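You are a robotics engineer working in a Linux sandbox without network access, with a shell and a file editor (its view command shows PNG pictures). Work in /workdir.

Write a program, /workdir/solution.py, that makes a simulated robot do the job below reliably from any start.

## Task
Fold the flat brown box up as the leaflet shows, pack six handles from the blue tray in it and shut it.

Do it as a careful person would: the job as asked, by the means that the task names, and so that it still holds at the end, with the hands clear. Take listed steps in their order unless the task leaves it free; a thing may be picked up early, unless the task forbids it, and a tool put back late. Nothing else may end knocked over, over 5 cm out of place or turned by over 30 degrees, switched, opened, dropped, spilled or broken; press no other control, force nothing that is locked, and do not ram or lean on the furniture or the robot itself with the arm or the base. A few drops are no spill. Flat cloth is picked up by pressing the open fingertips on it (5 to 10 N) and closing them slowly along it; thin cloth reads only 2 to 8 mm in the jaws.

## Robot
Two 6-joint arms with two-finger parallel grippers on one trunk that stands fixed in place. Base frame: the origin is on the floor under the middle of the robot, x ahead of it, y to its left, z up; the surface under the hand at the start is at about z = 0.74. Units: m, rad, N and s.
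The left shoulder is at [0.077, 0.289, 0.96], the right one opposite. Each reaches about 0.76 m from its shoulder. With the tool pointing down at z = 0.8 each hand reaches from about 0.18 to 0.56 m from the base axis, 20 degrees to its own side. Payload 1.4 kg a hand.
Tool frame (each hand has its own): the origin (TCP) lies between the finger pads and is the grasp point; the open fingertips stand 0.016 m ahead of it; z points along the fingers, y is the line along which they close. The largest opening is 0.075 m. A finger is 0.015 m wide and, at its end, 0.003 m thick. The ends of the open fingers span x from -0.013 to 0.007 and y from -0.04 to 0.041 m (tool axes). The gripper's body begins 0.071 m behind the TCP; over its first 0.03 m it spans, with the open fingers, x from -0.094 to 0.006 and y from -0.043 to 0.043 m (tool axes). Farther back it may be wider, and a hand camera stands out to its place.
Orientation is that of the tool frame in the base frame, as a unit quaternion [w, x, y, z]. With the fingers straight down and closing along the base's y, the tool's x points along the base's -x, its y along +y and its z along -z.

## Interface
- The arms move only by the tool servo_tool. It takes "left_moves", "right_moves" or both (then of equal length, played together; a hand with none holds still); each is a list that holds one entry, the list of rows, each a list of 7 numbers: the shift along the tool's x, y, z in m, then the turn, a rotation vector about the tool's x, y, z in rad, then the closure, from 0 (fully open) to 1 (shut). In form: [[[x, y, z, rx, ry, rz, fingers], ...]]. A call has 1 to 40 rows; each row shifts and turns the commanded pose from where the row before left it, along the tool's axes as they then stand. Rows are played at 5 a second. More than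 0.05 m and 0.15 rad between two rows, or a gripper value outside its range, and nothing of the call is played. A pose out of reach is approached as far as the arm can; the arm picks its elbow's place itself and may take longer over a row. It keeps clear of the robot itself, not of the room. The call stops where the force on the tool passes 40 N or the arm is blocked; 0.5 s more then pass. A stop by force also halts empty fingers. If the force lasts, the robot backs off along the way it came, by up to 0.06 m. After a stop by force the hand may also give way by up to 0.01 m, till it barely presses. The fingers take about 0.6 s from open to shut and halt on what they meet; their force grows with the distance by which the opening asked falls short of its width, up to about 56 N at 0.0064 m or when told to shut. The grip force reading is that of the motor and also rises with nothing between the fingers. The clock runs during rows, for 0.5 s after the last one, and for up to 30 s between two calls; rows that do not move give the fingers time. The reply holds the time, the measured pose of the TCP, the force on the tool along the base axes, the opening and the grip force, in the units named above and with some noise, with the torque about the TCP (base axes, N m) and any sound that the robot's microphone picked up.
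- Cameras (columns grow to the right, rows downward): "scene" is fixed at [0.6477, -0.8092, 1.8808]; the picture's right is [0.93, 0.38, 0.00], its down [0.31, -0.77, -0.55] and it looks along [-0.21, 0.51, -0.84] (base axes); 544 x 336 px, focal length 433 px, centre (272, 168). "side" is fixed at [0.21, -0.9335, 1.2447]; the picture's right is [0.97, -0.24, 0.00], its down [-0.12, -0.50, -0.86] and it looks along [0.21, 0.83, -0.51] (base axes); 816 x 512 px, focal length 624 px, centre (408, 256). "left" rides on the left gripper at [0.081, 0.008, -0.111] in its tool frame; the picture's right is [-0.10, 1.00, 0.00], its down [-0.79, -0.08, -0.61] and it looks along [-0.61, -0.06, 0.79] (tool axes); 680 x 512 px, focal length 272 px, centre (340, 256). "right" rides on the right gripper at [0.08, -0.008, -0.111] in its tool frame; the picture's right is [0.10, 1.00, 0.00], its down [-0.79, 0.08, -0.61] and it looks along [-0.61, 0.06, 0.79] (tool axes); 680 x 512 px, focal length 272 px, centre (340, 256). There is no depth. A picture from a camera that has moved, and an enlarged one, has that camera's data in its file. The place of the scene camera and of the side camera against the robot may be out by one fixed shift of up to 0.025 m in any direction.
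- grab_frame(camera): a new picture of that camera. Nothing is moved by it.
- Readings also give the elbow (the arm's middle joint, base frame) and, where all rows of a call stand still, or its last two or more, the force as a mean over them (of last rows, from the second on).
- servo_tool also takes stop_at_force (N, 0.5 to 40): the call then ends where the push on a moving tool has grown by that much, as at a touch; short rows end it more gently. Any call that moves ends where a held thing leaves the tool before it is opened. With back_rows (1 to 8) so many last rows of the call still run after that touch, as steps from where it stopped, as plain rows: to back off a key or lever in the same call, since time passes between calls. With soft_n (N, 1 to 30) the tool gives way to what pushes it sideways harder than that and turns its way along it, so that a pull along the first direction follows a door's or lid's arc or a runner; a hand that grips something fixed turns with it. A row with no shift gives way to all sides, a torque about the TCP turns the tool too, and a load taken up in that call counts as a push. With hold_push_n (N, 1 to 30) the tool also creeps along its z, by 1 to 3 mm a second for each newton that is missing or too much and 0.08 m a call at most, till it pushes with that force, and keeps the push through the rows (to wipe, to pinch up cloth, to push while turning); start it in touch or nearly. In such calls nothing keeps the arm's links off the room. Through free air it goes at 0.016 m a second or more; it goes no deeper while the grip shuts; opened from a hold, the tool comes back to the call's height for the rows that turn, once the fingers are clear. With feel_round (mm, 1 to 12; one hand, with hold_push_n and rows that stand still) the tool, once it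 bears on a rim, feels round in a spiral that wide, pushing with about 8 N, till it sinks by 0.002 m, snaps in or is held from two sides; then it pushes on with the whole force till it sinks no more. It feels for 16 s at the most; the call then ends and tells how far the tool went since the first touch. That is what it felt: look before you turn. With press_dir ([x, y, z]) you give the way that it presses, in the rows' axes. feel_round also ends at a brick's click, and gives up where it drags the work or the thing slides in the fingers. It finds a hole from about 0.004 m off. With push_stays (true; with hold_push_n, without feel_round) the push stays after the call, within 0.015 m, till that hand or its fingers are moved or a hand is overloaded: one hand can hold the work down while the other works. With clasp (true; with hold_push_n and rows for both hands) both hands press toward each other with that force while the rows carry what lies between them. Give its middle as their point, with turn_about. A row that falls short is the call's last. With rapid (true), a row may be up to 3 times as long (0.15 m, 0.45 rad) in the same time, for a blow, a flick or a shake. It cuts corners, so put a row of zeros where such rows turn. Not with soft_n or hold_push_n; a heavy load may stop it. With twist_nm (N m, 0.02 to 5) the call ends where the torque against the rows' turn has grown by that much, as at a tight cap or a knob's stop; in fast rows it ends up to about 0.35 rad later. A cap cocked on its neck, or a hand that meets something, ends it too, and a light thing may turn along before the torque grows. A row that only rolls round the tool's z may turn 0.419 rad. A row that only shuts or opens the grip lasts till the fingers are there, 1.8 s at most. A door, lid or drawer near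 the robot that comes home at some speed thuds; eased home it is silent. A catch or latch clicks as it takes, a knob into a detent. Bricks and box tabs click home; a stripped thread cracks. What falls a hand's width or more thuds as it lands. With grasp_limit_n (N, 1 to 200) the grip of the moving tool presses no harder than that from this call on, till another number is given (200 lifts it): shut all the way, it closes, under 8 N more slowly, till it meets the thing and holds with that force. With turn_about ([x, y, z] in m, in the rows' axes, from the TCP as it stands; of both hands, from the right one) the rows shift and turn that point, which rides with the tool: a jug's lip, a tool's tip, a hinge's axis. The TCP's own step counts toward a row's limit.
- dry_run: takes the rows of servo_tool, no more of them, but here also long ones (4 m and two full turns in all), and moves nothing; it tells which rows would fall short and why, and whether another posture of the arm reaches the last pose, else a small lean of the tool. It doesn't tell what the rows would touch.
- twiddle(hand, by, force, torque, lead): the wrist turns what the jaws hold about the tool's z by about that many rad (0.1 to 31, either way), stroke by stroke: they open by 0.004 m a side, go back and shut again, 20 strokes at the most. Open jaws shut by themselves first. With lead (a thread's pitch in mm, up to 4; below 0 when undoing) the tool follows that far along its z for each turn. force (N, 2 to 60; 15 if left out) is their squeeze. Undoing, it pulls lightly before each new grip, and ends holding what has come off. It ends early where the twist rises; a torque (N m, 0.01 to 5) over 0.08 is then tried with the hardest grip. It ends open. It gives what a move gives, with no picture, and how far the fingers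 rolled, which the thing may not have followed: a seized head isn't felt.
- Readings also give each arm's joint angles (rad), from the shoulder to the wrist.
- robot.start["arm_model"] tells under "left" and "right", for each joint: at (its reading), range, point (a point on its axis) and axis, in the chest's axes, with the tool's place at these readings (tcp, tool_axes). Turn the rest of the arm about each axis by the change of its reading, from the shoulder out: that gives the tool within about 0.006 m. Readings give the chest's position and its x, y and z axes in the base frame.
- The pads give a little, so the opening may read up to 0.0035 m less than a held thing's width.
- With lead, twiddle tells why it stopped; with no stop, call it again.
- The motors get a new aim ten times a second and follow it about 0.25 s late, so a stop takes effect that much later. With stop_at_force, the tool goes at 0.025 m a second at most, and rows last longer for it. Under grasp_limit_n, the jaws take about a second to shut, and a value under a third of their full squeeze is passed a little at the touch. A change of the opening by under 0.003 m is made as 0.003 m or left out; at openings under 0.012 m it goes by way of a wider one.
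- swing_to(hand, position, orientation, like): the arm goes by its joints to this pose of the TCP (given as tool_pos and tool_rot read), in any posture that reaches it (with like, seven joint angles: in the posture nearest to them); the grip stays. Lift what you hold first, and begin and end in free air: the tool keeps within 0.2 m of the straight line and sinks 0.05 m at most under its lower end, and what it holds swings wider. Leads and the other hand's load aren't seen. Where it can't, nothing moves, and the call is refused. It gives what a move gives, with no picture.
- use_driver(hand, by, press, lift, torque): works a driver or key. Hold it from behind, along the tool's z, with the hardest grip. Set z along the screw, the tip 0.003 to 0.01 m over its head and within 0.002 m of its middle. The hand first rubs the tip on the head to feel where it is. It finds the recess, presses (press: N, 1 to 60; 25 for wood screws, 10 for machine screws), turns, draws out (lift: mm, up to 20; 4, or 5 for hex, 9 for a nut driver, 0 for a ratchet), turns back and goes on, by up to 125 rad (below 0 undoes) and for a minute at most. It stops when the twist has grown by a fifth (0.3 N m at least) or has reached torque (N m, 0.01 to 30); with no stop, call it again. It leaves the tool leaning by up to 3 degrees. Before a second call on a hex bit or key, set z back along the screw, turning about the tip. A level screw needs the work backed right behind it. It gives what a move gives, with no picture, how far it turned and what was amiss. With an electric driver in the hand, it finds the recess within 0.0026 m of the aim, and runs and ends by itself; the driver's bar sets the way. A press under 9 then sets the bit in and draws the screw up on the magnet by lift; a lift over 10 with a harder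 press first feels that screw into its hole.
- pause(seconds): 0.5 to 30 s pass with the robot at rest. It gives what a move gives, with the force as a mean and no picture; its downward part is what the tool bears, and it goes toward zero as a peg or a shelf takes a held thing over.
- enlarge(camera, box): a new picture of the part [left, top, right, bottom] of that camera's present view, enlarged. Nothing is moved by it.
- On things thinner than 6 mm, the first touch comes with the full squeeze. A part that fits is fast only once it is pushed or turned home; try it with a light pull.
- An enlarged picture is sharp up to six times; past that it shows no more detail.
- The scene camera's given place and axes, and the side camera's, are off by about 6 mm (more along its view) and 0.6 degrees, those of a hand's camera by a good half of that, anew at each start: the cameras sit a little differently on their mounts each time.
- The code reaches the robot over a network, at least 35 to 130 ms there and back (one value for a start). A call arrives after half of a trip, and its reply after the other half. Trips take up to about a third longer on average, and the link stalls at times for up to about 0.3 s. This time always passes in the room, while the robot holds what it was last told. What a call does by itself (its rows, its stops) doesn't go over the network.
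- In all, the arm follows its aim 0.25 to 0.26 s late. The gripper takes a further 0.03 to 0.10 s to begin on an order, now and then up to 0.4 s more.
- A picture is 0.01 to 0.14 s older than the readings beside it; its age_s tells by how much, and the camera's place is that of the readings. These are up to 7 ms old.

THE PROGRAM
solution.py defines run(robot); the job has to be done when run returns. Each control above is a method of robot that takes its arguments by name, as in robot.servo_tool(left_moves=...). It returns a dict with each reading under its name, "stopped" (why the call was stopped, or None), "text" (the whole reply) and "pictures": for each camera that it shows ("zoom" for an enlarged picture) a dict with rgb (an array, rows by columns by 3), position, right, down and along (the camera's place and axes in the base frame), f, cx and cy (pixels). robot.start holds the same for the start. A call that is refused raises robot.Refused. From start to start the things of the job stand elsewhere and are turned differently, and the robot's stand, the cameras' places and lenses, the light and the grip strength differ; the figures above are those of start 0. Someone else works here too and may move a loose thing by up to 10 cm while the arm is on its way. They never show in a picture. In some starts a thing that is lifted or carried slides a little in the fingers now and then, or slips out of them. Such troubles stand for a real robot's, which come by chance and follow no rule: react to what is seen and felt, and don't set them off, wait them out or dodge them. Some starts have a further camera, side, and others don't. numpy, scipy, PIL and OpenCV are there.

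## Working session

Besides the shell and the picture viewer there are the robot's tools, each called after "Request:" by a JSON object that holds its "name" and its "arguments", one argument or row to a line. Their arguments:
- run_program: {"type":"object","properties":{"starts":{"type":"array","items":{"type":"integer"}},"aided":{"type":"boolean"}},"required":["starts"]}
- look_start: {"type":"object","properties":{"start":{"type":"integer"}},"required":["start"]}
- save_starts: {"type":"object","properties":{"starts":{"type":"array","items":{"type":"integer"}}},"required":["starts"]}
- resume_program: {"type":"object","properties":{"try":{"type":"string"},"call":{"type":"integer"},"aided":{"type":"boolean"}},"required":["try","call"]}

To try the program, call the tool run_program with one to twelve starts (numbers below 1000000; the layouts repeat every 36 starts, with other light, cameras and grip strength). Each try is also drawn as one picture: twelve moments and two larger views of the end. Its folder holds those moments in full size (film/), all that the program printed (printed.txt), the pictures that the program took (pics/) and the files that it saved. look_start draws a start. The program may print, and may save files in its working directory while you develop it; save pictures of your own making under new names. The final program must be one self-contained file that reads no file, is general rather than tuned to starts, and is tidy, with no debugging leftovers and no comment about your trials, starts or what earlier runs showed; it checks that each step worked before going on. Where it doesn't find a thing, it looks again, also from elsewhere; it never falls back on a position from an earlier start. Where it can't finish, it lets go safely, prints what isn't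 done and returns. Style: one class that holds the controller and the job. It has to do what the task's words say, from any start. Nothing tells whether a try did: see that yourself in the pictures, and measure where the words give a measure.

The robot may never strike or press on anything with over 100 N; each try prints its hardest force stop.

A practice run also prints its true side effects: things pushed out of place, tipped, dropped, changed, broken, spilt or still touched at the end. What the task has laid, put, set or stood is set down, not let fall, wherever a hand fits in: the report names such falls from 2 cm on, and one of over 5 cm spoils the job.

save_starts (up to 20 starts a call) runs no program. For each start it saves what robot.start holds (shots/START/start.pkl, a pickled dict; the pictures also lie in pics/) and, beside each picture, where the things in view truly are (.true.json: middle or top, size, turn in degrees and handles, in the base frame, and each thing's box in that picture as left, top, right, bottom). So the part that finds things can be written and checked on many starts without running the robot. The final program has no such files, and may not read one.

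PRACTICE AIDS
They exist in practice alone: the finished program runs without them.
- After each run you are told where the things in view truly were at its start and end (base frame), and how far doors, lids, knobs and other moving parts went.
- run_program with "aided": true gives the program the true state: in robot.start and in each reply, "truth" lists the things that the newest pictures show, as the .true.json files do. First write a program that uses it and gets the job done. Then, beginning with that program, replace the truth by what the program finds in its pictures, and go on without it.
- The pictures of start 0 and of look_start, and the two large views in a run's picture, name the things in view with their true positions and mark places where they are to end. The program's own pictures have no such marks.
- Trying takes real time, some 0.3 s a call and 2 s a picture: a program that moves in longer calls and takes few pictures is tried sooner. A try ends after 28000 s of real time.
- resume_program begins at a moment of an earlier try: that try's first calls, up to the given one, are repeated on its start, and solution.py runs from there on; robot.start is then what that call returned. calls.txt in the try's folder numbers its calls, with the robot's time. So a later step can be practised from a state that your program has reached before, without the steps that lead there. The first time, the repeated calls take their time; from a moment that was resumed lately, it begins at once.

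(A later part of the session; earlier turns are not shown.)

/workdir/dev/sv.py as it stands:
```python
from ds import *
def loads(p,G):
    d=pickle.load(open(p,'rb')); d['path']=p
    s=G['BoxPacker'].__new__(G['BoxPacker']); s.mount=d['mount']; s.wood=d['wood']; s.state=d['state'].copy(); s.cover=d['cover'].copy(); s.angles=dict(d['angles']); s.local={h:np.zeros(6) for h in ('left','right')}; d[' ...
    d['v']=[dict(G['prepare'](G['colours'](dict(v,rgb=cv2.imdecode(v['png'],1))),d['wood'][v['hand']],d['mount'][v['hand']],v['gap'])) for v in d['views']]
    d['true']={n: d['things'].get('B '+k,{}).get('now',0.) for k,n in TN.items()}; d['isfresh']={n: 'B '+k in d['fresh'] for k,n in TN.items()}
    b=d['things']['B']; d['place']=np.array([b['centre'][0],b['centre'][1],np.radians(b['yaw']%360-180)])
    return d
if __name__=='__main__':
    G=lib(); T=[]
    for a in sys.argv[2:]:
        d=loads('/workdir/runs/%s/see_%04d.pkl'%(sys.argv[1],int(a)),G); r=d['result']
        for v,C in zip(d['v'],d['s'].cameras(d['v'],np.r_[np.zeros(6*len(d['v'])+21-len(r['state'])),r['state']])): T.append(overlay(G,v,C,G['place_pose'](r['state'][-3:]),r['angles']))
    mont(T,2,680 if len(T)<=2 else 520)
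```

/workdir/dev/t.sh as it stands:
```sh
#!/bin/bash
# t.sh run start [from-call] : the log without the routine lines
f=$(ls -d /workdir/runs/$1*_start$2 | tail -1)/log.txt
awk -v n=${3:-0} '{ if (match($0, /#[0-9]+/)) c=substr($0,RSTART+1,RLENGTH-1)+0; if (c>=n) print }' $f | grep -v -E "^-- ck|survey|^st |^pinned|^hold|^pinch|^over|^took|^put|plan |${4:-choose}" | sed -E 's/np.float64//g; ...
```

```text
truly, at the start (base frame, m): flat brown box middle [0.418, -0.295, 0.741], turned -180.0 degrees; handle middle [0.489, 0.003, 0.757], turned -160.0 degrees; flat brown box inside top [0.418, -0.297, 0.743], turned -180.0 degrees; handle middle [0.419, -0.013, 0.757], turned -170.0 degrees; handle middle [0.383, 0.153, 0.757], turned -174.0 degrees; handle middle [0.401, 0.07, 0.757], turned -163.0 degrees; handle middle [0.471, 0.086, 0.757], turned -171.0 degrees; handle middle [0.453, 0.169, 0.757], turned -164.0 degrees; flat brown box right front ear middle [0.307, -0.193, 0.741], turned to -0.0 degrees (shut 90.0, open 0.0); flat brown box front wall middle [0.418, -0.194, 0.741], turned to -0.0 degrees (shut 90.0, open 0.0); flat brown box wall top middle [0.417, -0.167, 0.741], turned to -0.0 degrees (shut 90.0, open 0.0); flat brown box right side middle [0.308, -0.296, 0.741], turned to 0.0 degrees (shut 90.0, open 0.0); flat brown box inner wall middle [0.417, -0.14, 0.741], turned to 0.0 degrees (shut 90.0, open 0.0); flat brown box right back ear middle [0.308, -0.396, 0.741], turned to 0.0 degrees (shut 90.0, open 0.0); flat brown box left front ear middle [0.528, -0.192, 0.741], turned to -0.0 degrees (shut 90.0, open 0.0); flat brown box back wall middle [0.419, -0.396, 0.741], turned to -0.0 degrees (shut 90.0, open 0.0)
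truly, at the end (base frame, m): flat brown box middle [0.419, -0.183, 0.742], turned 156.0 degrees; handle middle [0.502, 0.03, 0.757], turned -159.0 degrees; flat brown box inside top [0.419, -0.184, 0.743], turned 156.0 degrees; handle middle [0.432, 0.015, 0.757], turned -169.0 degrees; handle middle [0.393, 0.178, 0.757], turned -172.0 degrees; handle middle [0.412, 0.096, 0.757], turned -162.0 degrees; handle middle [0.482, 0.112, 0.757], turned -170.0 degrees; handle middle [0.463, 0.195, 0.757], turned -163.0 degrees; flat brown box right lid wing middle [0.247, -0.325, 0.742], turned to 0.1 degrees (shut 90.0, open 0.0); flat brown box right back ear middle [0.33, -0.223, 0.771], turned to 90.2 degrees (shut 90.0, open 0.0); flat brown box lid middle [0.341, -0.363, 0.741], turned to 0.0 degrees (shut 90.0, open 0.0); flat brown box lid flap middle [0.304, -0.446, 0.742], turned to 0.3 degrees (shut 90.0, open 0.0); flat brown box back wall middle [0.379, -0.275, 0.742], turned to -0.0 degrees (shut 90.0, open 0.0); flat brown box left back ear middle [0.452, -0.277, 0.772], turned to 90.2 degrees (shut 90.0, open 0.0); flat brown box right side middle [0.335, -0.146, 0.765], turned to 76.5 degrees (shut 90.0, open 0.0); flat brown box left lid wing middle [0.431, -0.406, 0.742], turned to 0.9 degrees (shut 90.0, open 0.0)
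truly, parts that move: flat brown box right front ear turns from 90 (shut) to 0 (open) degrees: -0 at the start, -7.5 to 156.6 on the way, 92.9 at the end; flat brown box front wall turns from 90 (shut) to 0 (open) degrees: -0 at the start, -0.8 to 91.2 on the way, 12.6 at the end; flat brown box wall top turns from 90 (shut) to 0 (open) degrees: -0 at the start, -0.2 to 139.7 on the way, 134.7 at the end; flat brown box right side turns from 90 (shut) to 0 (open) degrees: 0 at the start, 0 to 139.8 on the way, 76.5 at the end; flat brown box inner wall turns from 90 (shut) to 0 (open) degrees: 0 at the start, 0 to 65.4 on the way, 46.5 at the end; flat brown box right back ear turns from 90 (shut) to 0 (open) degrees: 0 at the start, -7.8 to 156.5 on the way, 90.2 at the end; flat brown box left front ear turns from 90 (shut) to 0 (open) degrees: -0 at the start, -7.5 to 144.9 on the way, 81.8 at the end; flat brown box back wall turns from 90 (shut) to 0 (open) degrees: -0 at the start, -1.3 to 1.1 on the way, -0 at the end

start 5: the program ran to its end; ended at 1386 s after 674 calls; force stops 0; side effects: none; picture: runs/093_start5/film.png
truly, at the start (base frame, m): flat brown box middle [0.43, -0.17, 0.741], turned 180.0 degrees; handle middle [0.514, 0.126, 0.757], turned -80.0 degrees; flat brown box inside top [0.43, -0.172, 0.743], turned 180.0 degrees; handle middle [0.333, 0.162, 0.757], turned -74.0 degrees; handle middle [0.499, 0.197, 0.757], turned -70.0 degrees; handle middle [0.416, 0.179, 0.757], turned -81.0 degrees; handle middle [0.431, 0.109, 0.757], turned -73.0 degrees; handle middle [0.348, 0.091, 0.757], turned -84.0 degrees; flat brown box right front ear middle [0.32, -0.067, 0.741], turned to -0.0 degrees (shut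 90.0, open 0.0); flat brown box right side middle [0.319, -0.17, 0.741], turned to 0.0 degrees (shut 90.0, open 0.0); flat brown box front wall middle [0.43, -0.069, 0.741], turned to -0.0 degrees (shut 90.0, open 0.0); flat brown box wall top middle [0.43, -0.042, 0.741], turned to -0.0 degrees (shut 90.0, open 0.0); flat brown box inner wall middle [0.43, -0.015, 0.741], turned to 0.0 degrees (shut 90.0, open 0.0); flat brown box right back ear middle [0.319, -0.27, 0.741], turned to 0.0 degrees (shut 90.0, open 0.0); flat brown box back wall middle [0.43, -0.271, 0.741], turned to -0.0 degrees (shut 90.0, open 0.0); flat brown box left front ear middle [0.541, -0.068, 0.741], turned to -0.0 degrees (shut 90.0, open 0.0)
truly, at the end (base frame, m): flat brown box middle [0.41, -0.116, 0.741], turned 156.0 degrees; handle middle [0.424, -0.162, 0.756], turned -117.0 degrees; flat brown box inside top [0.409, -0.118, 0.743], turned 156.0 degrees; handle middle [0.453, -0.094, 0.756], turned -113.0 degrees; handle middle [0.443, -0.12, 0.756], turned -113.0 degrees; handle middle [0.361, -0.132, 0.756], turned -113.0 degrees; handle middle [0.388, -0.065, 0.756], turned -114.0 degrees; handle middle [0.372, -0.1, 0.756], turned -112.0 degrees; flat brown box right back ear middle [0.325, -0.159, 0.766], turned to 89.3 degrees (shut 90.0, open 0.0); flat brown box back wall middle [0.378, -0.187, 0.766], turned to 87.1 degrees (shut 90.0, open 0.0); flat brown box left back ear middle [0.435, -0.208, 0.766], turned to 89.3 degrees (shut 90.0, open 0.0); blue tray middle [0.423, 0.144, 0.746], turned -78.0 degrees; flat brown box lid middle [0.407, -0.123, 0.793], turned to 89.9 degrees (shut 90.0, open 0.0); flat brown box right lid wing middle [0.332, -0.086, 0.775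], turned to 87.5 degrees (shut 90.0, open 0.0); flat brown box right side middle [0.33, -0.081, 0.766], turned to 88.9 degrees (shut 90.0, open 0.0); flat brown box left lid wing middle [0.484, -0.153, 0.775], turned to 87.5 degrees (shut 90.0, open 0.0)
truly, parts that move: flat brown box right front ear turns from 90 (shut) to 0 (open) degrees: -0 at the start, -8.5 to 157.3 on the way, 89.6 at the end; flat brown box right side turns from 90 (shut) to 0 (open) degrees: 0 at the start, 0 to 140.3 on the way, 88.9 at the end; flat brown box front wall turns from 90 (shut) to 0 (open) degrees: -0 at the start, -0.3 to 91.1 on the way, 89.4 at the end; flat brown box wall top turns from 90 (shut) to 0 (open) degrees: -0 at the start, -0.2 to 98.9 on the way, 83.4 at the end; flat brown box inner wall turns from 90 (shut) to 0 (open) degrees: 0 at the start, 0 to 107.6 on the way, 95.7 at the end; flat brown box right back ear turns from 90 (shut) to 0 (open) degrees: 0 at the start, -8.8 to 156.6 on the way, 89.3 at the end; flat brown box back wall turns from 90 (shut) to 0 (open) degrees: -0 at the start, -1.4 to 90.6 on the way, 87.1 at the end; flat brown box left front ear turns from 90 (shut) to 0 (open) degrees: -0 at the start, -8.7 to 147.6 on the way, 89.6 at the end

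start 7: the program ran to its end; ended at 1407 s after 713 calls; force stops 0; side effects: none; picture: runs/093_start7/film.png
truly, at the start (base frame, m): flat brown box middle [0.405, -0.168, 0.741], turned -167.0 degrees; handle middle [0.383, 0.147, 0.757], turned 82.0 degrees; flat brown box inside top [0.405, -0.169, 0.743], turned -167.0 degrees; handle middle [0.552, 0.128, 0.757], turned 78.0 degrees; handle middle [0.468, 0.137, 0.757], turned 89.0 degrees; handle middle [0.544, 0.056, 0.757], turned 88.0 degrees; handle middle [0.459, 0.066, 0.757], turned 81.0 degrees; handle middle [0.375, 0.076, 0.757], turned 92.0 degrees; flat brown box right front ear middle [0.274, -0.092, 0.741], turned to -0.0 degrees (shut 90.0, open 0.0); flat brown box right side middle [0.297, -0.192, 0.741], turned to -0.0 degrees (shut 90.0, open 0.0); flat brown box front wall middle [0.382, -0.069, 0.741], turned to -0.0 degrees (shut 90.0, open 0.0); blue tray middle [0.463, 0.102, 0.746], turned 84.0 degrees; flat brown box wall top middle [0.376, -0.043, 0.741], turned to -0.0 degrees (shut 90.0, open 0.0); flat brown box inner wall middle [0.37, -0.016, 0.741], turned to 0.0 degrees (shut 90.0, open 0.0); flat brown box right back ear middle [0.319, -0.29, 0.741], turned to 0.0 degrees (shut 90.0, open 0.0); flat brown box back wall middle [0.427, -0.266, 0.741], turned to -0.0 degrees (shut 90.0, open 0.0)
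truly, at the end (base frame, m): flat brown box middle [0.414, -0.105, 0.741], turned 157.0 degrees; handle middle [0.44, -0.154, 0.756], turned 64.0 degrees; flat brown box inside top [0.413, -0.107, 0.743], turned 157.0 degrees; handle middle [0.468, -0.088, 0.756], turned 66.0 degrees; handle middle [0.454, -0.121, 0.756], turned 68.0 degrees; handle middle [0.373, -0.126, 0.756], turned 68.0 degrees; handle middle [0.404, -0.061, 0.756], turned 68.0 degrees; handle middle [0.389, -0.094, 0.756], turned 64.0 degrees; flat brown box back wall middle [0.384, -0.177, 0.766], turned to 87.3 degrees (shut 90.0, open 0.0); flat brown box right back ear middle [0.33, -0.15, 0.766], turned to 89.4 degrees (shut 90.0, open 0.0); flat brown box left back ear middle [0.441, -0.196, 0.766], turned to 89.4 degrees (shut 90.0, open 0.0); flat brown box lid middle [0.411, -0.112, 0.791], turned to 91.4 degrees (shut 90.0, open 0.0); flat brown box right lid wing middle [0.336, -0.077, 0.773], turned to 87.9 degrees (shut 90.0, open 0.0); flat brown box right side middle [0.334, -0.071, 0.766], turned to 89.0 degrees (shut 90.0, open 0.0); blue tray middle [0.463, 0.102, 0.746], turned 84.0 degrees; flat brown box left lid wing middle [0.489, -0.141, 0.773], turned to 87.6 degrees (shut 90.0, open 0.0)
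truly, parts that move: flat brown box right front ear turns from 90 (shut) to 0 (open) degrees: -0 at the start, -9.2 to 156.3 on the way, 89.6 at the end; flat brown box right side turns from 90 (shut) to 0 (open) degrees: -0 at the start, -0 to 140.6 on the way, 89 at the end; flat brown box front wall turns from 90 (shut) to 0 (open) degrees: -0 at the start, -3.9 to 91.2 on the way, 89.4 at the end; flat brown box wall top turns from 90 (shut) to 0 (open) degrees: -0 at the start, -0.2 to 98.5 on the way, 82.3 at the end; flat brown box inner wall turns from 90 (shut) to 0 (open) degrees: 0 at the start, 0 to 106.9 on the way, 96.7 at the end; flat brown box right back ear turns from 90 (shut) to 0 (open) degrees: 0 at the start, -9.4 to 157.4 on the way, 89.4 at the end; flat brown box back wall turns from 90 (shut) to 0 (open) degrees: -0 at the start, -1 to 90.6 on the way, 87.3 at the end; flat brown box left front ear turns from 90 (shut) to 0 (open) degrees: -0 at the start, -6.5 to 156.3 on the way, 89.6 at the end

start 11: the program ran to its end; ended at 1335 s after 642 calls; force stops 0; side effects: none; picture: runs/093_start11/film.png
truly, at the start (base frame, m): flat brown box middle [0.354, -0.103, 0.741], turned -177.0 degrees; handle middle [0.352, 0.262, 0.757], turned -110.0 degrees; flat brown box inside top [0.354, -0.104, 0.743], turned -177.0 degrees; handle middle [0.507, 0.193, 0.757], turned -106.0 degrees; handle middle [0.478, 0.127, 0.757], turned -116.0 degrees; handle middle [0.4, 0.162, 0.757], turned -109.0 degrees; handle middle [0.323, 0.196, 0.757], turned -120.0 degrees; handle middle [0.43, 0.227, 0.757], turned -117.0 degrees; flat brown box right front ear middle [0.238, -0.006, 0.741], turned to -0.0 degrees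 (shut 90.0, open 0.0); flat brown box front wall middle [0.348, -0.002, 0.741], turned to -0.0 degrees (shut 90.0, open 0.0); flat brown box wall top middle [0.347, 0.025, 0.741], turned to -0.0 degrees (shut 90.0, open 0.0); flat brown box inner wall middle [0.345, 0.052, 0.741], turned to 0.0 degrees (shut 90.0, open 0.0); flat brown box right side middle [0.244, -0.109, 0.741], turned to 0.0 degrees (shut 90.0, open 0.0); flat brown box left front ear middle [0.459, 0.006, 0.741], turned to -0.0 degrees (shut 90.0, open 0.0); flat brown box right back ear middle [0.249, -0.209, 0.741], turned to 0.0 degrees (shut 90.0, open 0.0); flat brown box left side middle [0.465, -0.096, 0.741], turned to 0.0 degrees (shut 90.0, open 0.0)
truly, at the end (base frame, m): flat brown box middle [0.409, -0.123, 0.741], turned 157.0 degrees; handle middle [0.422, -0.168, 0.756], turned -113.0 degrees; flat brown box inside top [0.409, -0.124, 0.743], turned 157.0 degrees; handle middle [0.438, -0.133, 0.756], turned -112.0 degrees; handle middle [0.359, -0.141, 0.756], turned -113.0 degrees; handle middle [0.389, -0.072, 0.756], turned -110.0 degrees; flat brown box right back ear middle [0.325, -0.166, 0.766], turned to 89.4 degrees (shut 90.0, open 0.0); flat brown box back wall middle [0.378, -0.194, 0.766], turned to 87.1 degrees (shut 90.0, open 0.0); blue tray middle [0.415, 0.195, 0.746], turned -114.0 degrees; flat brown box left back ear middle [0.435, -0.214, 0.766], turned to 89.4 degrees (shut 90.0, open 0.0); flat brown box lid middle [0.406, -0.13, 0.793], turned to 90.0 degrees (shut 90.0, open 0.0); flat brown box right lid wing middle [0.332, -0.093, 0.775], turned to 87.5 degrees (shut 90.0, open 0.0); flat brown box right side middle [0.33, -0.088, 0.766], turned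 to 88.9 degrees (shut 90.0, open 0.0); flat brown box left lid wing middle [0.484, -0.159, 0.775], turned to 87.5 degrees (shut 90.0, open 0.0); flat brown box left side middle [0.489, -0.157, 0.766], turned to 88.9 degrees (shut 90.0, open 0.0); bare sleeve middle [0.325, -0.617, 0.748], turned 78.0 degrees
truly, parts that move: flat brown box right front ear turns from 90 (shut) to 0 (open) degrees: -0 at the start, -0.8 to 156.1 on the way, 89.6 at the end; flat brown box front wall turns from 90 (shut) to 0 (open) degrees: -0 at the start, -0.5 to 91.2 on the way, 89.4 at the end; flat brown box wall top turns from 90 (shut) to 0 (open) degrees: -0 at the start, -0.2 to 98.8 on the way, 82.4 at the end; flat brown box inner wall turns from 90 (shut) to 0 (open) degrees: 0 at the start, 0 to 108.1 on the way, 96.7 at the end; flat brown box right side turns from 90 (shut) to 0 (open) degrees: 0 at the start, 0 to 140.4 on the way, 88.9 at the end; flat brown box left front ear turns from 90 (shut) to 0 (open) degrees: -0 at the start, -7.8 to 144.8 on the way, 89.6 at the end; flat brown box right back ear turns from 90 (shut) to 0 (open) degrees: 0 at the start, -12.3 to 156.6 on the way, 89.4 at the end; flat brown box left side turns from 90 (shut) to 0 (open) degrees: 0 at the start, 0 to 138.3 on the way, 88.9 at the end

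start 14: the program ran to its end; ended at 424 s after 163 calls; force stops 0; side effects: flat box left back ear is still touched; picture: runs/093_start14/film.png
truly, at the start (base frame, m): flat brown box middle [0.506, -0.101, 0.741], turned 177.0 degrees; handle middle [0.675, 0.244, 0.757], turned -93.0 degrees; flat brown box inside top [0.506, -0.103, 0.743], turned 177.0 degrees; handle middle [0.592, 0.26, 0.757], turned -104.0 degrees; handle middle [0.495, 0.205, 0.757], turned -107.0 degrees; handle middle [0.508, 0.276, 0.757], turned -97.0 degrees; handle middle [0.578, 0.189, 0.757], turned -96.0 degrees; handle middle [0.662, 0.173, 0.757], turned -103.0 degrees; flat brown box right side middle [0.395, -0.095, 0.741], turned to 0.0 degrees (shut 90.0, open 0.0); flat brown box right front ear middle [0.401, 0.007, 0.741], turned to -0.0 degrees (shut 90.0, open 0.0); flat brown box right back ear middle [0.39, -0.195, 0.741], turned to 0.0 degrees (shut 90.0, open 0.0); flat brown box front wall middle [0.511, -0.001, 0.741], turned to -0.0 degrees (shut 90.0, open 0.0); flat brown box back wall middle [0.5, -0.202, 0.741], turned to -0.0 degrees (shut 90.0, open 0.0); flat brown box wall top middle [0.513, 0.027, 0.741], turned to -0.0 degrees (shut 90.0, open 0.0); flat brown box right lid wing middle [0.395, -0.295, 0.741], turned to 0.0 degrees (shut 90.0, open 0.0); flat brown box inner wall middle [0.514, 0.054, 0.741], turned to 0.0 degrees (shut 90.0, open 0.0)
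truly, at the end (base frame, m): flat brown box middle [0.268, -0.016, 0.099], turned -48.0 degrees; handle middle [0.675, 0.244, 0.757], turned -93.0 degrees; flat brown box inside top [0.266, -0.017, 0.098], turned -48.0 degrees; handle middle [0.592, 0.26, 0.757], turned -104.0 degrees; handle middle [0.495, 0.205, 0.757], turned -107.0 degrees; handle middle [0.508, 0.276, 0.757], turned -97.0 degrees; handle middle [0.578, 0.189, 0.757], turned -96.0 degrees; handle middle [0.662, 0.173, 0.757], turned -103.0 degrees; blue tray middle [0.585, 0.225, 0.746], turned -101.0 degrees; bare sleeve middle [0.475, -0.617, 0.748], turned 78.0 degrees; bare sleeve middle [0.535, -0.612, 0.748], turned -82.0 degrees
truly, parts that move: flat brown box right side turns from 90 (shut) to 0 (open) degrees: 0 at the start, 0 to 139.1 on the way, 80.6 at the end; flat brown box right front ear turns from 90 (shut) to 0 (open) degrees: -0 at the start, -6.1 to -0 on the way, -0.8 at the end; flat brown box right back ear turns from 90 (shut) to 0 (open) degrees: 0 at the start, -6.3 to 0.1 on the way, -0.7 at the end; flat brown box front wall turns from 90 (shut) to 0 (open) degrees: -0 at the start, -0 to 1.4 on the way, -0 at the end; flat brown box back wall turns from 90 (shut) to 0 (open) degrees: -0 at the start, -1.1 to 0.1 on the way, 0 at the end; flat brown box wall top turns from 90 (shut) to 0 (open) degrees: -0 at the start, -0.1 to 0.1 on the way, -0.1 at the end; flat brown box right lid wing turns from 90 (shut) to 0 (open) degrees: 0 at the start, 0 to 0 on the way, 0 at the end; flat brown box inner wall turns from 90 (shut) to 0 (open) degrees: 0 at the start, -0.1 to 0 on the way, -0.1 at the end

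start 15: the program ran to its end; ended at 1496 s after 706 calls; force stops 0; side effects: none; picture: runs/093_start15/film.png
truly, at the start (base frame, m): flat brown box middle [0.403, -0.123, 0.741], turned -172.0 degrees; handle middle [0.452, 0.199, 0.757], turned -109.0 degrees; flat brown box inside top [0.403, -0.125, 0.743], turned -172.0 degrees; handle middle [0.533, 0.176, 0.757], turned -98.0 degrees; handle middle [0.432, 0.13, 0.757], turned -101.0 degrees; handle middle [0.514, 0.107, 0.757], turned -108.0 degrees; handle middle [0.35, 0.153, 0.757], turned -112.0 degrees; handle middle [0.37, 0.223, 0.757], turned -102.0 degrees; flat brown box right front ear middle [0.279, -0.038, 0.741], turned to -0.0 degrees (shut 90.0, open 0.0); flat brown box right side middle [0.293, -0.139, 0.741], turned to 0.0 degrees (shut 90.0, open 0.0); flat brown box front wall middle [0.388, -0.023, 0.741], turned to -0.0 degrees (shut 90.0, open 0.0); flat brown box wall top middle [0.384, 0.004, 0.741], turned to -0.0 degrees (shut 90.0, open 0.0); flat brown box inner wall middle [0.38, 0.03, 0.741], turned to 0.0 degrees (shut 90.0, open 0.0); blue tray middle [0.442, 0.165, 0.746], turned -106.0 degrees; flat brown box right back ear middle [0.308, -0.238, 0.741], turned to 0.0 degrees (shut 90.0, open 0.0); flat brown box back wall middle [0.417, -0.223, 0.741], turned to -0.0 degrees (shut 90.0, open 0.0)
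truly, at the end (base frame, m): flat brown box middle [0.412, -0.127, 0.741], turned 159.0 degrees; handle middle [0.43, -0.171, 0.756], turned -112.0 degrees; flat brown box inside top [0.412, -0.128, 0.743], turned 159.0 degrees; handle middle [0.456, -0.1, 0.756], turned -113.0 degrees; handle middle [0.445, -0.137, 0.756], turned -113.0 degrees; handle middle [0.371, -0.128, 0.756], turned 138.0 degrees; handle middle [0.395, -0.068, 0.756], turned -107.0 degrees; handle middle [0.382, -0.099, 0.756], turned -110.0 degrees; flat brown box right back ear middle [0.33, -0.174, 0.766], turned to 89.4 degrees (shut 90.0, open 0.0); flat brown box back wall middle [0.384, -0.199, 0.766], turned to 87.1 degrees (shut 90.0, open 0.0); flat brown box left back ear middle [0.442, -0.217, 0.766], turned to 89.4 degrees (shut 90.0, open 0.0); blue tray middle [0.442, 0.165, 0.746], turned -106.0 degrees; flat brown box lid middle [0.41, -0.134, 0.794], turned to 89.6 degrees (shut 90.0, open 0.0); flat brown box right lid wing middle [0.334, -0.1, 0.775], turned to 87.5 degrees (shut 90.0, open 0.0); flat brown box right side middle [0.331, -0.095, 0.766], turned to 88.8 degrees (shut 90.0, open 0.0); flat brown box left lid wing middle [0.488, -0.16, 0.775], turned to 87.6 degrees (shut 90.0, open 0.0)
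truly, parts that move: flat brown box right front ear turns from 90 (shut) to 0 (open) degrees: -0 at the start, -6.7 to 157.2 on the way, 89.6 at the end; flat brown box right side turns from 90 (shut) to 0 (open) degrees: 0 at the start, 0 to 139.4 on the way, 88.8 at the end; flat brown box front wall turns from 90 (shut) to 0 (open) degrees: -0 at the start, -2.7 to 91.4 on the way, 89.4 at the end; flat brown box wall top turns from 90 (shut) to 0 (open) degrees: -0 at the start, -0.2 to 98 on the way, 81.6 at the end; flat brown box inner wall turns from 90 (shut) to 0 (open) degrees: 0 at the start, 0 to 107.4 on the way, 97.4 at the end; flat brown box right back ear turns from 90 (shut) to 0 (open) degrees: 0 at the start, -6.9 to 156.9 on the way, 89.4 at the end; flat brown box back wall turns from 90 (shut) to 0 (open) degrees: -0 at the start, -1 to 90.6 on the way, 87.1 at the end; flat brown box right lid wing turns from 90 (shut) to 0 (open) degrees: 0 at the start, 0 to 148.8 on the way, 87.5 at the end

start 16: the program ran to its end; ended at 1459 s after 674 calls; force stops 0; side effects: none; picture: runs/093_start16/film.png
truly, at the start (base frame, m): flat brown box middle [0.447, -0.228, 0.741], turned 167.0 degrees; handle middle [0.549, 0.127, 0.757], turned -86.0 degrees; flat brown box inside top [0.447, -0.23, 0.743], turned 167.0 degrees; handle middle [0.459, 0.062, 0.757], turned -89.0 degrees; handle middle [0.543, 0.055, 0.757], turned -96.0 degrees; handle middle [0.379, 0.14, 0.757], turned -90.0 degrees; handle middle [0.374, 0.068, 0.757], turned -100.0 degrees; handle middle [0.464, 0.133, 0.757], turned -97.0 degrees; flat brown box right side middle [0.34, -0.204, 0.741], turned to 0.0 degrees (shut 90.0, open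 0.0); flat brown box right front ear middle [0.362, -0.104, 0.741], turned to -0.0 degrees (shut 90.0, open 0.0); flat brown box right back ear middle [0.318, -0.302, 0.741], turned to 0.0 degrees (shut 90.0, open 0.0); flat brown box front wall middle [0.47, -0.13, 0.741], turned to -0.0 degrees (shut 90.0, open 0.0); blue tray middle [0.461, 0.097, 0.746], turned -94.0 degrees; flat brown box wall top middle [0.476, -0.103, 0.741], turned to -0.0 degrees (shut 90.0, open 0.0); flat brown box back wall middle [0.425, -0.327, 0.741], turned to -0.0 degrees (shut 90.0, open 0.0); flat brown box inner wall middle [0.482, -0.077, 0.741], turned to 0.0 degrees (shut 90.0, open 0.0)
truly, at the end (base frame, m): flat brown box middle [0.416, -0.103, 0.741], turned 157.0 degrees; handle middle [0.428, -0.148, 0.756], turned -112.0 degrees; flat brown box inside top [0.416, -0.104, 0.743], turned 157.0 degrees; handle middle [0.46, -0.082, 0.756], turned -112.0 degrees; handle middle [0.443, -0.114, 0.756], turned -111.0 degrees; handle middle [0.363, -0.12, 0.756], turned -111.0 degrees; handle middle [0.394, -0.054, 0.756], turned -112.0 degrees; handle middle [0.379, -0.087, 0.756], turned -110.0 degrees; flat brown box right back ear middle [0.332, -0.147, 0.766], turned to 89.4 degrees (shut 90.0, open 0.0); flat brown box back wall middle [0.386, -0.174, 0.766], turned to 87.1 degrees (shut 90.0, open 0.0); flat brown box left back ear middle [0.442, -0.194, 0.766], turned to 89.4 degrees (shut 90.0, open 0.0); flat brown box lid middle [0.413, -0.109, 0.793], turned to 90.2 degrees (shut 90.0, open 0.0); flat brown box right lid wing middle [0.339, -0.073, 0.775], turned to 87.5 degrees (shut 90.0, open 0.0); flat brown box right side middle [0.336, -0.068, 0.766],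 turned to 88.9 degrees (shut 90.0, open 0.0); blue tray middle [0.461, 0.097, 0.746], turned -94.0 degrees; flat brown box left lid wing middle [0.491, -0.138, 0.775], turned to 87.8 degrees (shut 90.0, open 0.0)
truly, parts that move: flat brown box right side turns from 90 (shut) to 0 (open) degrees: 0 at the start, 0 to 140.1 on the way, 88.9 at the end; flat brown box right front ear turns from 90 (shut) to 0 (open) degrees: -0 at the start, -11.7 to 157.1 on the way, 89.6 at the end; flat brown box right back ear turns from 90 (shut) to 0 (open) degrees: 0 at the start, -11.7 to 156.7 on the way, 89.4 at the end; flat brown box front wall turns from 90 (shut) to 0 (open) degrees: -0 at the start, -0.2 to 91.3 on the way, 89.4 at the end; flat brown box wall top turns from 90 (shut) to 0 (open) degrees: -0 at the start, -0.2 to 98.5 on the way, 82.4 at the end; flat brown box back wall turns from 90 (shut) to 0 (open) degrees: -0 at the start, -1.6 to 90.6 on the way, 87.1 at the end; flat brown box inner wall turns from 90 (shut) to 0 (open) degrees: 0 at the start, 0 to 108.4 on the way, 96.7 at the end; flat brown box left side turns from 90 (shut) to 0 (open) degrees: 0 at the start, 0 to 139.6 on the way, 89.5 at the end

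start 17: the program ran to its end; ended at 1639 s after 753 calls; force stops 0; side effects: none; picture: runs/093_start17/film.png
truly, at the start (base frame, m): flat brown box middle [0.473, -0.205, 0.741], turned -177.0 degrees; handle middle [0.492, 0.139, 0.757], turned -79.0 degrees; flat brown box inside top [0.473, -0.206, 0.743], turned -177.0 degrees; handle middle [0.585, 0.078, 0.757], turned -78.0 degrees; handle middle [0.67, 0.089, 0.757], turned -85.0 degrees; handle middle [0.501, 0.067, 0.757], turned -89.0 degrees; handle middle [0.576, 0.149, 0.757], turned -86.0 degrees; handle middle [0.661, 0.16, 0.757], turned -75.0 degrees; flat brown box right front ear middle [0.357, -0.109, 0.741], turned to -0.0 degrees (shut 90.0, open 0.0); flat brown box right side middle [0.363, -0.211, 0.741], turned to 0.0 degrees (shut 90.0, open 0.0); flat brown box front wall middle [0.468, -0.104, 0.741], turned to -0.0 degrees (shut 90.0, open 0.0); flat brown box wall top middle [0.466, -0.077, 0.741], turned to -0.0 degrees (shut 90.0, open 0.0); flat brown box inner wall middle [0.464, -0.05, 0.741], turned to 0.0 degrees (shut 90.0, open 0.0); flat brown box right back ear middle [0.369, -0.311, 0.741], turned to 0.0 degrees (shut 90.0, open 0.0); flat brown box back wall middle [0.479, -0.305, 0.741], turned to -0.0 degrees (shut 90.0, open 0.0); flat brown box left front ear middle [0.578, -0.096, 0.741], turned to -0.0 degrees (shut 90.0, open 0.0)
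truly, at the end (base frame, m): flat brown box middle [0.402, -0.132, 0.741], turned 157.0 degrees; handle middle [0.417, -0.18, 0.756], turned -111.0 degrees; flat brown box inside top [0.402, -0.133, 0.743], turned 157.0 degrees; handle middle [0.443, -0.109, 0.756], turned -113.0 degrees; handle middle [0.434, -0.145, 0.756], turned -111.0 degrees; handle middle [0.348, -0.15, 0.756], turned -113.0 degrees; handle middle [0.379, -0.082, 0.756], turned -114.0 degrees; handle middle [0.368, -0.121, 0.756], turned -116.0 degrees; flat brown box right back ear middle [0.318, -0.176, 0.766], turned to 89.4 degrees (shut 90.0, open 0.0); flat brown box back wall middle [0.372, -0.203, 0.766], turned to 87.1 degrees (shut 90.0, open 0.0); flat brown box left back ear middle [0.428, -0.223, 0.766], turned to 89.4 degrees (shut 90.0, open 0.0); flat brown box lid middle [0.4, -0.139, 0.793], turned to 90.0 degrees (shut 90.0, open 0.0); flat brown box right lid wing middle [0.325, -0.102, 0.775], turned to 87.5 degrees (shut 90.0, open 0.0); flat brown box right side middle [0.323, -0.097, 0.766], turned to 88.9 degrees (shut 90.0, open 0.0); flat brown box left lid wing middle [0.477, -0.168, 0.775], turned to 87.5 degrees (shut 90.0, open 0.0); flat brown box left side middle [0.482, -0.166, 0.766], turned to 88.9 degrees (shut 90.0, open 0.0)
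truly, parts that move: flat brown box right front ear turns from 90 (shut) to 0 (open) degrees: -0 at the start, -7.2 to 157.2 on the way, 89.6 at the end; flat brown box right side turns from 90 (shut) to 0 (open) degrees: 0 at the start, 0 to 139.7 on the way, 88.9 at the end; flat brown box front wall turns from 90 (shut) to 0 (open) degrees: -0 at the start, -0 to 91.4 on the way, 89.4 at the end; flat brown box wall top turns from 90 (shut) to 0 (open) degrees: -0 at the start, -0.2 to 98.2 on the way, 82.4 at the end; flat brown box inner wall turns from 90 (shut) to 0 (open) degrees: 0 at the start, 0 to 108 on the way, 96.7 at the end; flat brown box right back ear turns from 90 (shut) to 0 (open) degrees: 0 at the start, -7.5 to 156.4 on the way, 89.4 at the end; flat brown box back wall turns from 90 (shut) to 0 (open) degrees: -0 at the start, -1.5 to 90.6 on the way, 87.1 at the end; flat brown box left front ear turns from 90 (shut) to 0 (open) degrees: -0 at the start, -6.3 to 156.4 on the way, 89.6 at the end

start 18: the program ran to its end; ended at 1351 s after 683 calls; force stops 0; side effects: none; picture: runs/093_start18/film.png
truly, at the start (base frame, m): flat brown box middle [0.377, -0.239, 0.741], turned -177.0 degrees; handle middle [0.483, 0.075, 0.757], turned -87.0 degrees; flat brown box inside top [0.377, -0.241, 0.743], turned -177.0 degrees; handle middle [0.399, 0.067, 0.757], turned -80.0 degrees; handle middle [0.393, 0.139, 0.757], turned -88.0 degrees; handle middle [0.308, 0.132, 0.757], turned -81.0 degrees; handle middle [0.477, 0.146, 0.757], turned -77.0 degrees; handle middle [0.314, 0.06, 0.757], turned -91.0 degrees; blue tray middle [0.396, 0.103, 0.746], turned -85.0 degrees; flat brown box right front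 ear middle [0.262, -0.142, 0.741], turned to -0.0 degrees (shut 90.0, open 0.0); flat brown box front wall middle [0.372, -0.139, 0.741], turned to -0.0 degrees (shut 90.0, open 0.0); flat brown box wall top middle [0.371, -0.111, 0.741], turned to -0.0 degrees (shut 90.0, open 0.0); flat brown box inner wall middle [0.37, -0.085, 0.741], turned to 0.0 degrees (shut 90.0, open 0.0); flat brown box right side middle [0.267, -0.245, 0.741], turned to 0.0 degrees (shut 90.0, open 0.0); flat brown box left front ear middle [0.483, -0.132, 0.741], turned to -0.0 degrees (shut 90.0, open 0.0); flat brown box left side middle [0.488, -0.234, 0.741], turned to 0.0 degrees (shut 90.0, open 0.0)
truly, at the end (base frame, m): flat brown box middle [0.413, -0.108, 0.741], turned 155.0 degrees; handle middle [0.424, -0.156, 0.756], turned -113.0 degrees; flat brown box inside top [0.412, -0.109, 0.743], turned 155.0 degrees; handle middle [0.455, -0.088, 0.756], turned -112.0 degrees; handle middle [0.438, -0.122, 0.756], turned -113.0 degrees; handle middle [0.362, -0.124, 0.756], turned -116.0 degrees; handle middle [0.391, -0.058, 0.756], turned -113.0 degrees; handle middle [0.374, -0.091, 0.756], turned -114.0 degrees; flat brown box back wall middle [0.381, -0.179, 0.766], turned to 87.2 degrees (shut 90.0, open 0.0); flat brown box right back ear middle [0.328, -0.15, 0.766], turned to 89.4 degrees (shut 90.0, open 0.0); flat brown box left back ear middle [0.437, -0.2, 0.766], turned to 89.4 degrees (shut 90.0, open 0.0); blue tray middle [0.396, 0.103, 0.746], turned -85.0 degrees; flat brown box lid middle [0.41, -0.115, 0.792], turned to 90.5 degrees (shut 90.0, open 0.0); flat brown box right lid wing middle [0.336, -0.077, 0.774], turned to 87.6 degrees (shut 90.0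, open 0.0); flat brown box right side middle [0.334, -0.072, 0.766], turned to 88.9 degrees (shut 90.0, open 0.0); flat brown box left lid wing middle [0.487, -0.146, 0.774], turned to 87.8 degrees (shut 90.0, open 0.0)
truly, parts that move: flat brown box right front ear turns from 90 (shut) to 0 (open) degrees: -0 at the start, -8.6 to 157.3 on the way, 89.6 at the end; flat brown box front wall turns from 90 (shut) to 0 (open) degrees: -0 at the start, -0 to 91.3 on the way, 89.4 at the end; flat brown box wall top turns from 90 (shut) to 0 (open) degrees: -0 at the start, -0.2 to 98.6 on the way, 83 at the end; flat brown box inner wall turns from 90 (shut) to 0 (open) degrees: 0 at the start, 0 to 107.4 on the way, 96.1 at the end; flat brown box right side turns from 90 (shut) to 0 (open) degrees: 0 at the start, 0 to 140.3 on the way, 88.9 at the end; flat brown box left front ear turns from 90 (shut) to 0 (open) degrees: -0 at the start, -7 to 150.4 on the way, 89.6 at the end; flat brown box left side turns from 90 (shut) to 0 (open) degrees: 0 at the start, 0 to 139.6 on the way, 90 at the end; flat brown box right back ear turns from 90 (shut) to 0 (open) degrees: 0 at the start, -8.8 to 156.2 on the way, 89.4 at the end
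```

```bash
cd /workdir; W=190 bash dev/t.sh 093 14 | tail -70
```

```text
   seen #3 r sh 0.98 good 130 moved 77 70 -4 err 1 -9 -0.9 |
   seen #5 r sh 0.95 good 106 moved -2 6 1 err -1 -3 0.3 |
off     r #34 nipped box 506 -101 -3 t0 ns=14
off     r #58 near side box 510 -101 -1 t0 ns=81
   arrange  [ 509. -103.   -2.] [ 420. -190.    4.]
   seen #82 r sh 0.92 good 85 moved -5 -1 0 err -7 -4 -0.7 |
off     r #82 carried [ 415. -191.    4.] box 422 -187 5 t0 
off     r #91 nipped box 421 -187 5 t0 fs=8
off     r #101 nipped box 422 -187 5 t0 fs=17
   seen #113 r sh 0.64 good 61 moved -1 4 -1 err -1 3 -0.3 fs 46(35) | fs 46
off     r #127 far side box 419 -188 3 t0 fs=81
   seen #135 r sh 0.40 good 51 moved 11 -1 -1 err 13 -0 -1.1 fs 83(72) |
   lost  the box is not seen as expected
   NOTE 138 heard: thud, thud
   seen #148 l sh 0.15 good 15 moved -183 202 -32 err -34 29 -160.0 | fs 93 ffe 3
   seen #154 l sh 0.00 good 0 moved -164 296 -39 err -15 124 -168.0 | fs 83 ffe 0 ns 81
   seen #160 l sh 0.38 good 76 moved 33 -152 -3 err 182 -324 -132.1 | fs 110 ffe 0 ns 71
END box 268 -16 132 t136 fs=65 ffe=-3
UNFINISHED the box is not found
```

View /workdir/runs/093_start14/film.png

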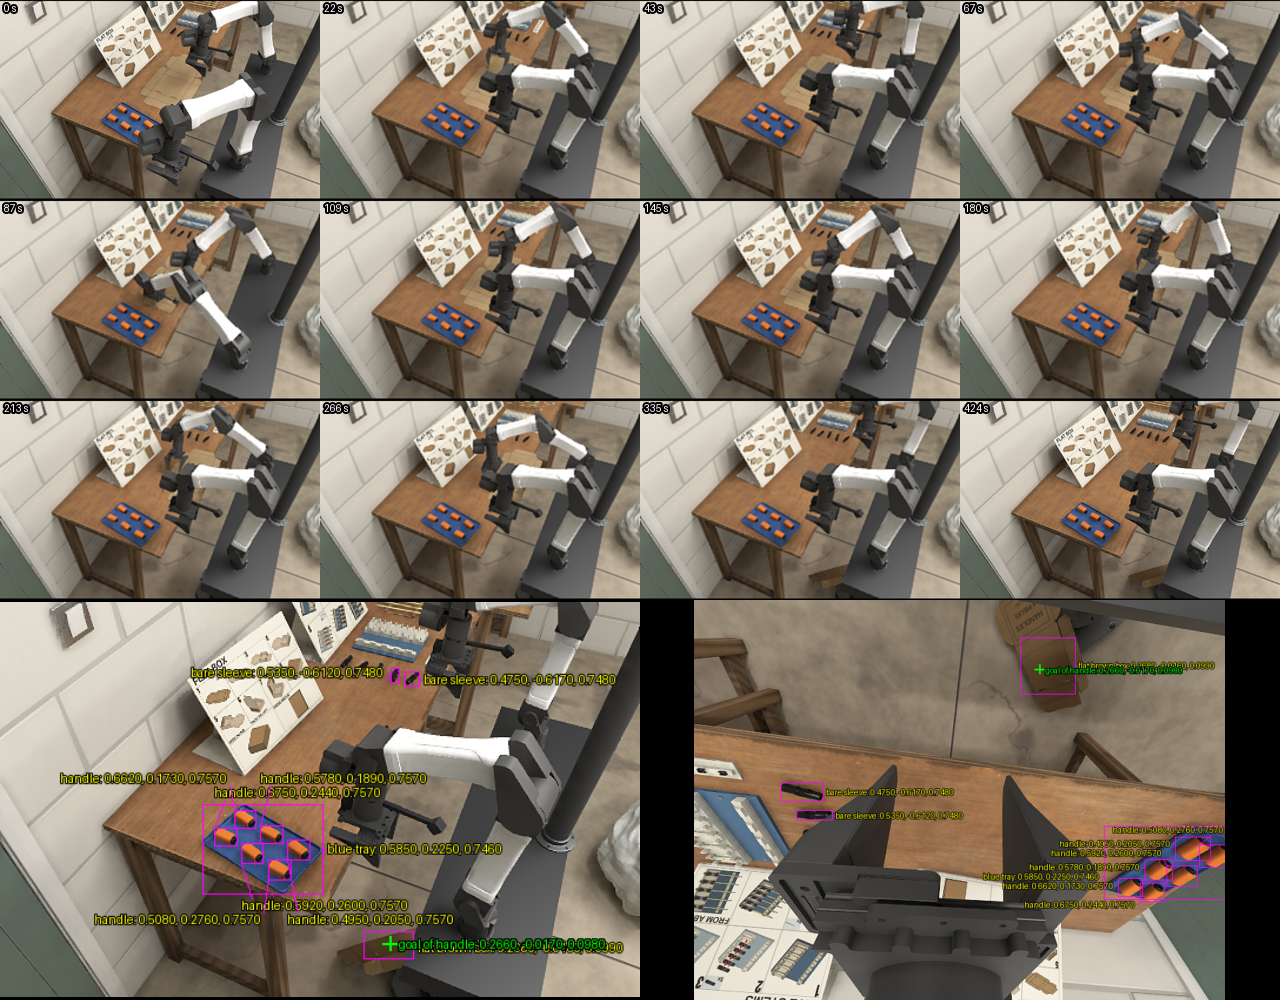

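```bash
cd /workdir; sed -n 1,200p runs/093_start14/log.txt | cut -c1-200 | grep -v "^-- ck" | head -70; sed -n 127,140p runs/093_start14/calls.txt | cut -c1-160; ls runs/093_start14/pics | head -60; cd dev; python3 sv.py 093_start14 127 135
```

```text
   seen #3 r sh 0.98 good 130 moved 77 70 -4 err 1 -9 -0.9 |
   seen #5 r sh 0.95 good 106 moved -2 6 1 err -1 -3 0.3 |
   survey  0.37
   choose right (25, 1, -10) room 0.19 free 54
off     r #34 nipped [-17 -28 52|-89 -29 68] F -6 -3 0 gap 74.5 g 0 box 506 -101 -3 t0 ns=14
   choose right (0, 1, np.float64(-10.0)) room 0.62 free 46 apart 29 share 1.00
   choose left ((0, 84), (-10, 40), 180) room 0.34 free 28 apart 29 share 0.82
pinned  l #40 [-2 87 -1] F 3 -1 11  
st      r #44 lifted [-39 -0 40|-102 -0 33] F -6 -2 -1 gap 63.2 g 2 
st      r #52 over [-16 1 26|-58 1 25] F -5 0 5 gap 41.8 g 2 
off     r #58 near side [-59 -3 92|-100 -2 92] F 1 1 -0 gap 41.2 g 0 box 510 -101 -1 t0 ns=81
   survey  0.37
   arrange  [ 509. -103.   -2.] [ 420. -190.    4.]
   choose right ('near side', 0, 1, 0) room 0.73 free 16
hold    r #73 [-87 1 20|-89 1 20] F 1 1 1 gap 2.0 g 58 
   seen #82 r sh 0.92 good 85 moved -5 -1 0 err -7 -4 -0.7 |
off     r #82 carried [ 415. -191.    4.] [-74 -2 71|-104 -2 72] F 1 -1 -1 gap 29.9 g 0 box 422 -187 5 t0 
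   choose right (0, 1, 0) room 0.39 free 47
off     r #91 nipped [13 -1 45|87 -1 60] F 2 0 -1 gap 75.1 g 0 box 421 -187 5 t0 fs=8
   choose right (0, 1, 0) room 0.36 free 47
off     r #101 nipped [14 -2 46|87 -2 62] F 1 1 0 gap 74.5 g 0 box 422 -187 5 t0 fs=17
   choose right (0, 1, np.float64(20.0)) room 0.27 free 16 apart 25 share 1.00
   choose left ((np.float64(-40.0), 45), (-15, 20), 90) room 0.40 free 5 apart 25 share 1.00
pinned  l #107 [-40 48 2] F -0 -1 16  
st      r #112 lifted [54 -1 37|117 -1 34] F 7 -2 1 gap 63.2 g 2 
   seen #113 r sh 0.64 good 61 moved -1 4 -1 err -1 3 -0.3 fs 46(35) | fs 46
st      r #121 over [16 -4 23|56 -4 23] F 4 -2 6 gap 39.7 g 2 
off     r #127 far side [60 1 84|99 2 84] F 1 0 0 gap 39.4 g 0 box 419 -188 3 t0 fs=81
   choose right (((108.5, 111), 1, 0), 0, 157) room 0.15 free -3 apart 29 share 1.00
   choose left ((-55, 160), (0, 33), 225) room 0.68 free 11 apart 29 share 1.00
pinned  l #134 [-56 163 -3] F 1 -0 11  
   seen #135 r sh 0.40 good 51 moved 11 -1 -1 err 13 -0 -1.1 fs 83(72) |
   lost  the box is not seen as expected
   NOTE 138 heard: thud, thud
   seen #148 l sh 0.15 good 15 moved -183 202 -32 err -34 29 -160.0 | fs 93 ffe 3
   seen #154 l sh 0.00 good 0 moved -164 296 -39 err -15 124 -168.0 | fs 83 ffe 0 ns 81
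   seen #160 l sh 0.38 good 76 moved 33 -152 -3 err 182 -324 -132.1 | fs 110 ffe 0 ns 71
END box 268 -16 132 t136 fs=65 ffe=-3
UNFINISHED the box is not found
127 258.1 s grab_frame
128 265.7 s servo_tool
129 269.9 s servo_tool
130 270.0 s grab_frame
131 271.8 s servo_tool
132 272.8 s servo_tool
133 275.2 s servo_tool
134 276.4 s servo_tool
135 276.5 s grab_frame
136 278.5 s servo_tool
137 279.9 s servo_tool
138 280.7 s servo_tool
139 282.1 s servo_tool
140 282.9 s servo_tool
000_left.json
000_left.png
000_right.json
000_right.png
000_scene.json
000_scene.png
000_side.json
000_side.png
004_right.json
004_right.png
007_right.json
007_right.png
009_right.json
009_right.png
012_right.json
012_right.png
016_left.json
016_left.png
018_left.json
018_left.png
022_right.json
022_right.png
024_right.json
024_right.png
027_right.json
027_right.png
029_left.json
029_left.png
034_right.json
034_right.png
044_right.json
044_right.png
048_left.json
048_left.png
053_right.json
053_right.png
058_right.json
058_right.png
074_right.json
074_right.png
077_right.json
077_right.png
079_right.json
079_right.png
081_right.json
081_right.png
084_left.json
084_left.png
088_right.json
088_right.png
102_right.json
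102_right.png
105_right.json
105_right.png
113_right.json
113_right.png
116_right.json
116_right.png
125_right.json
125_right.png
```

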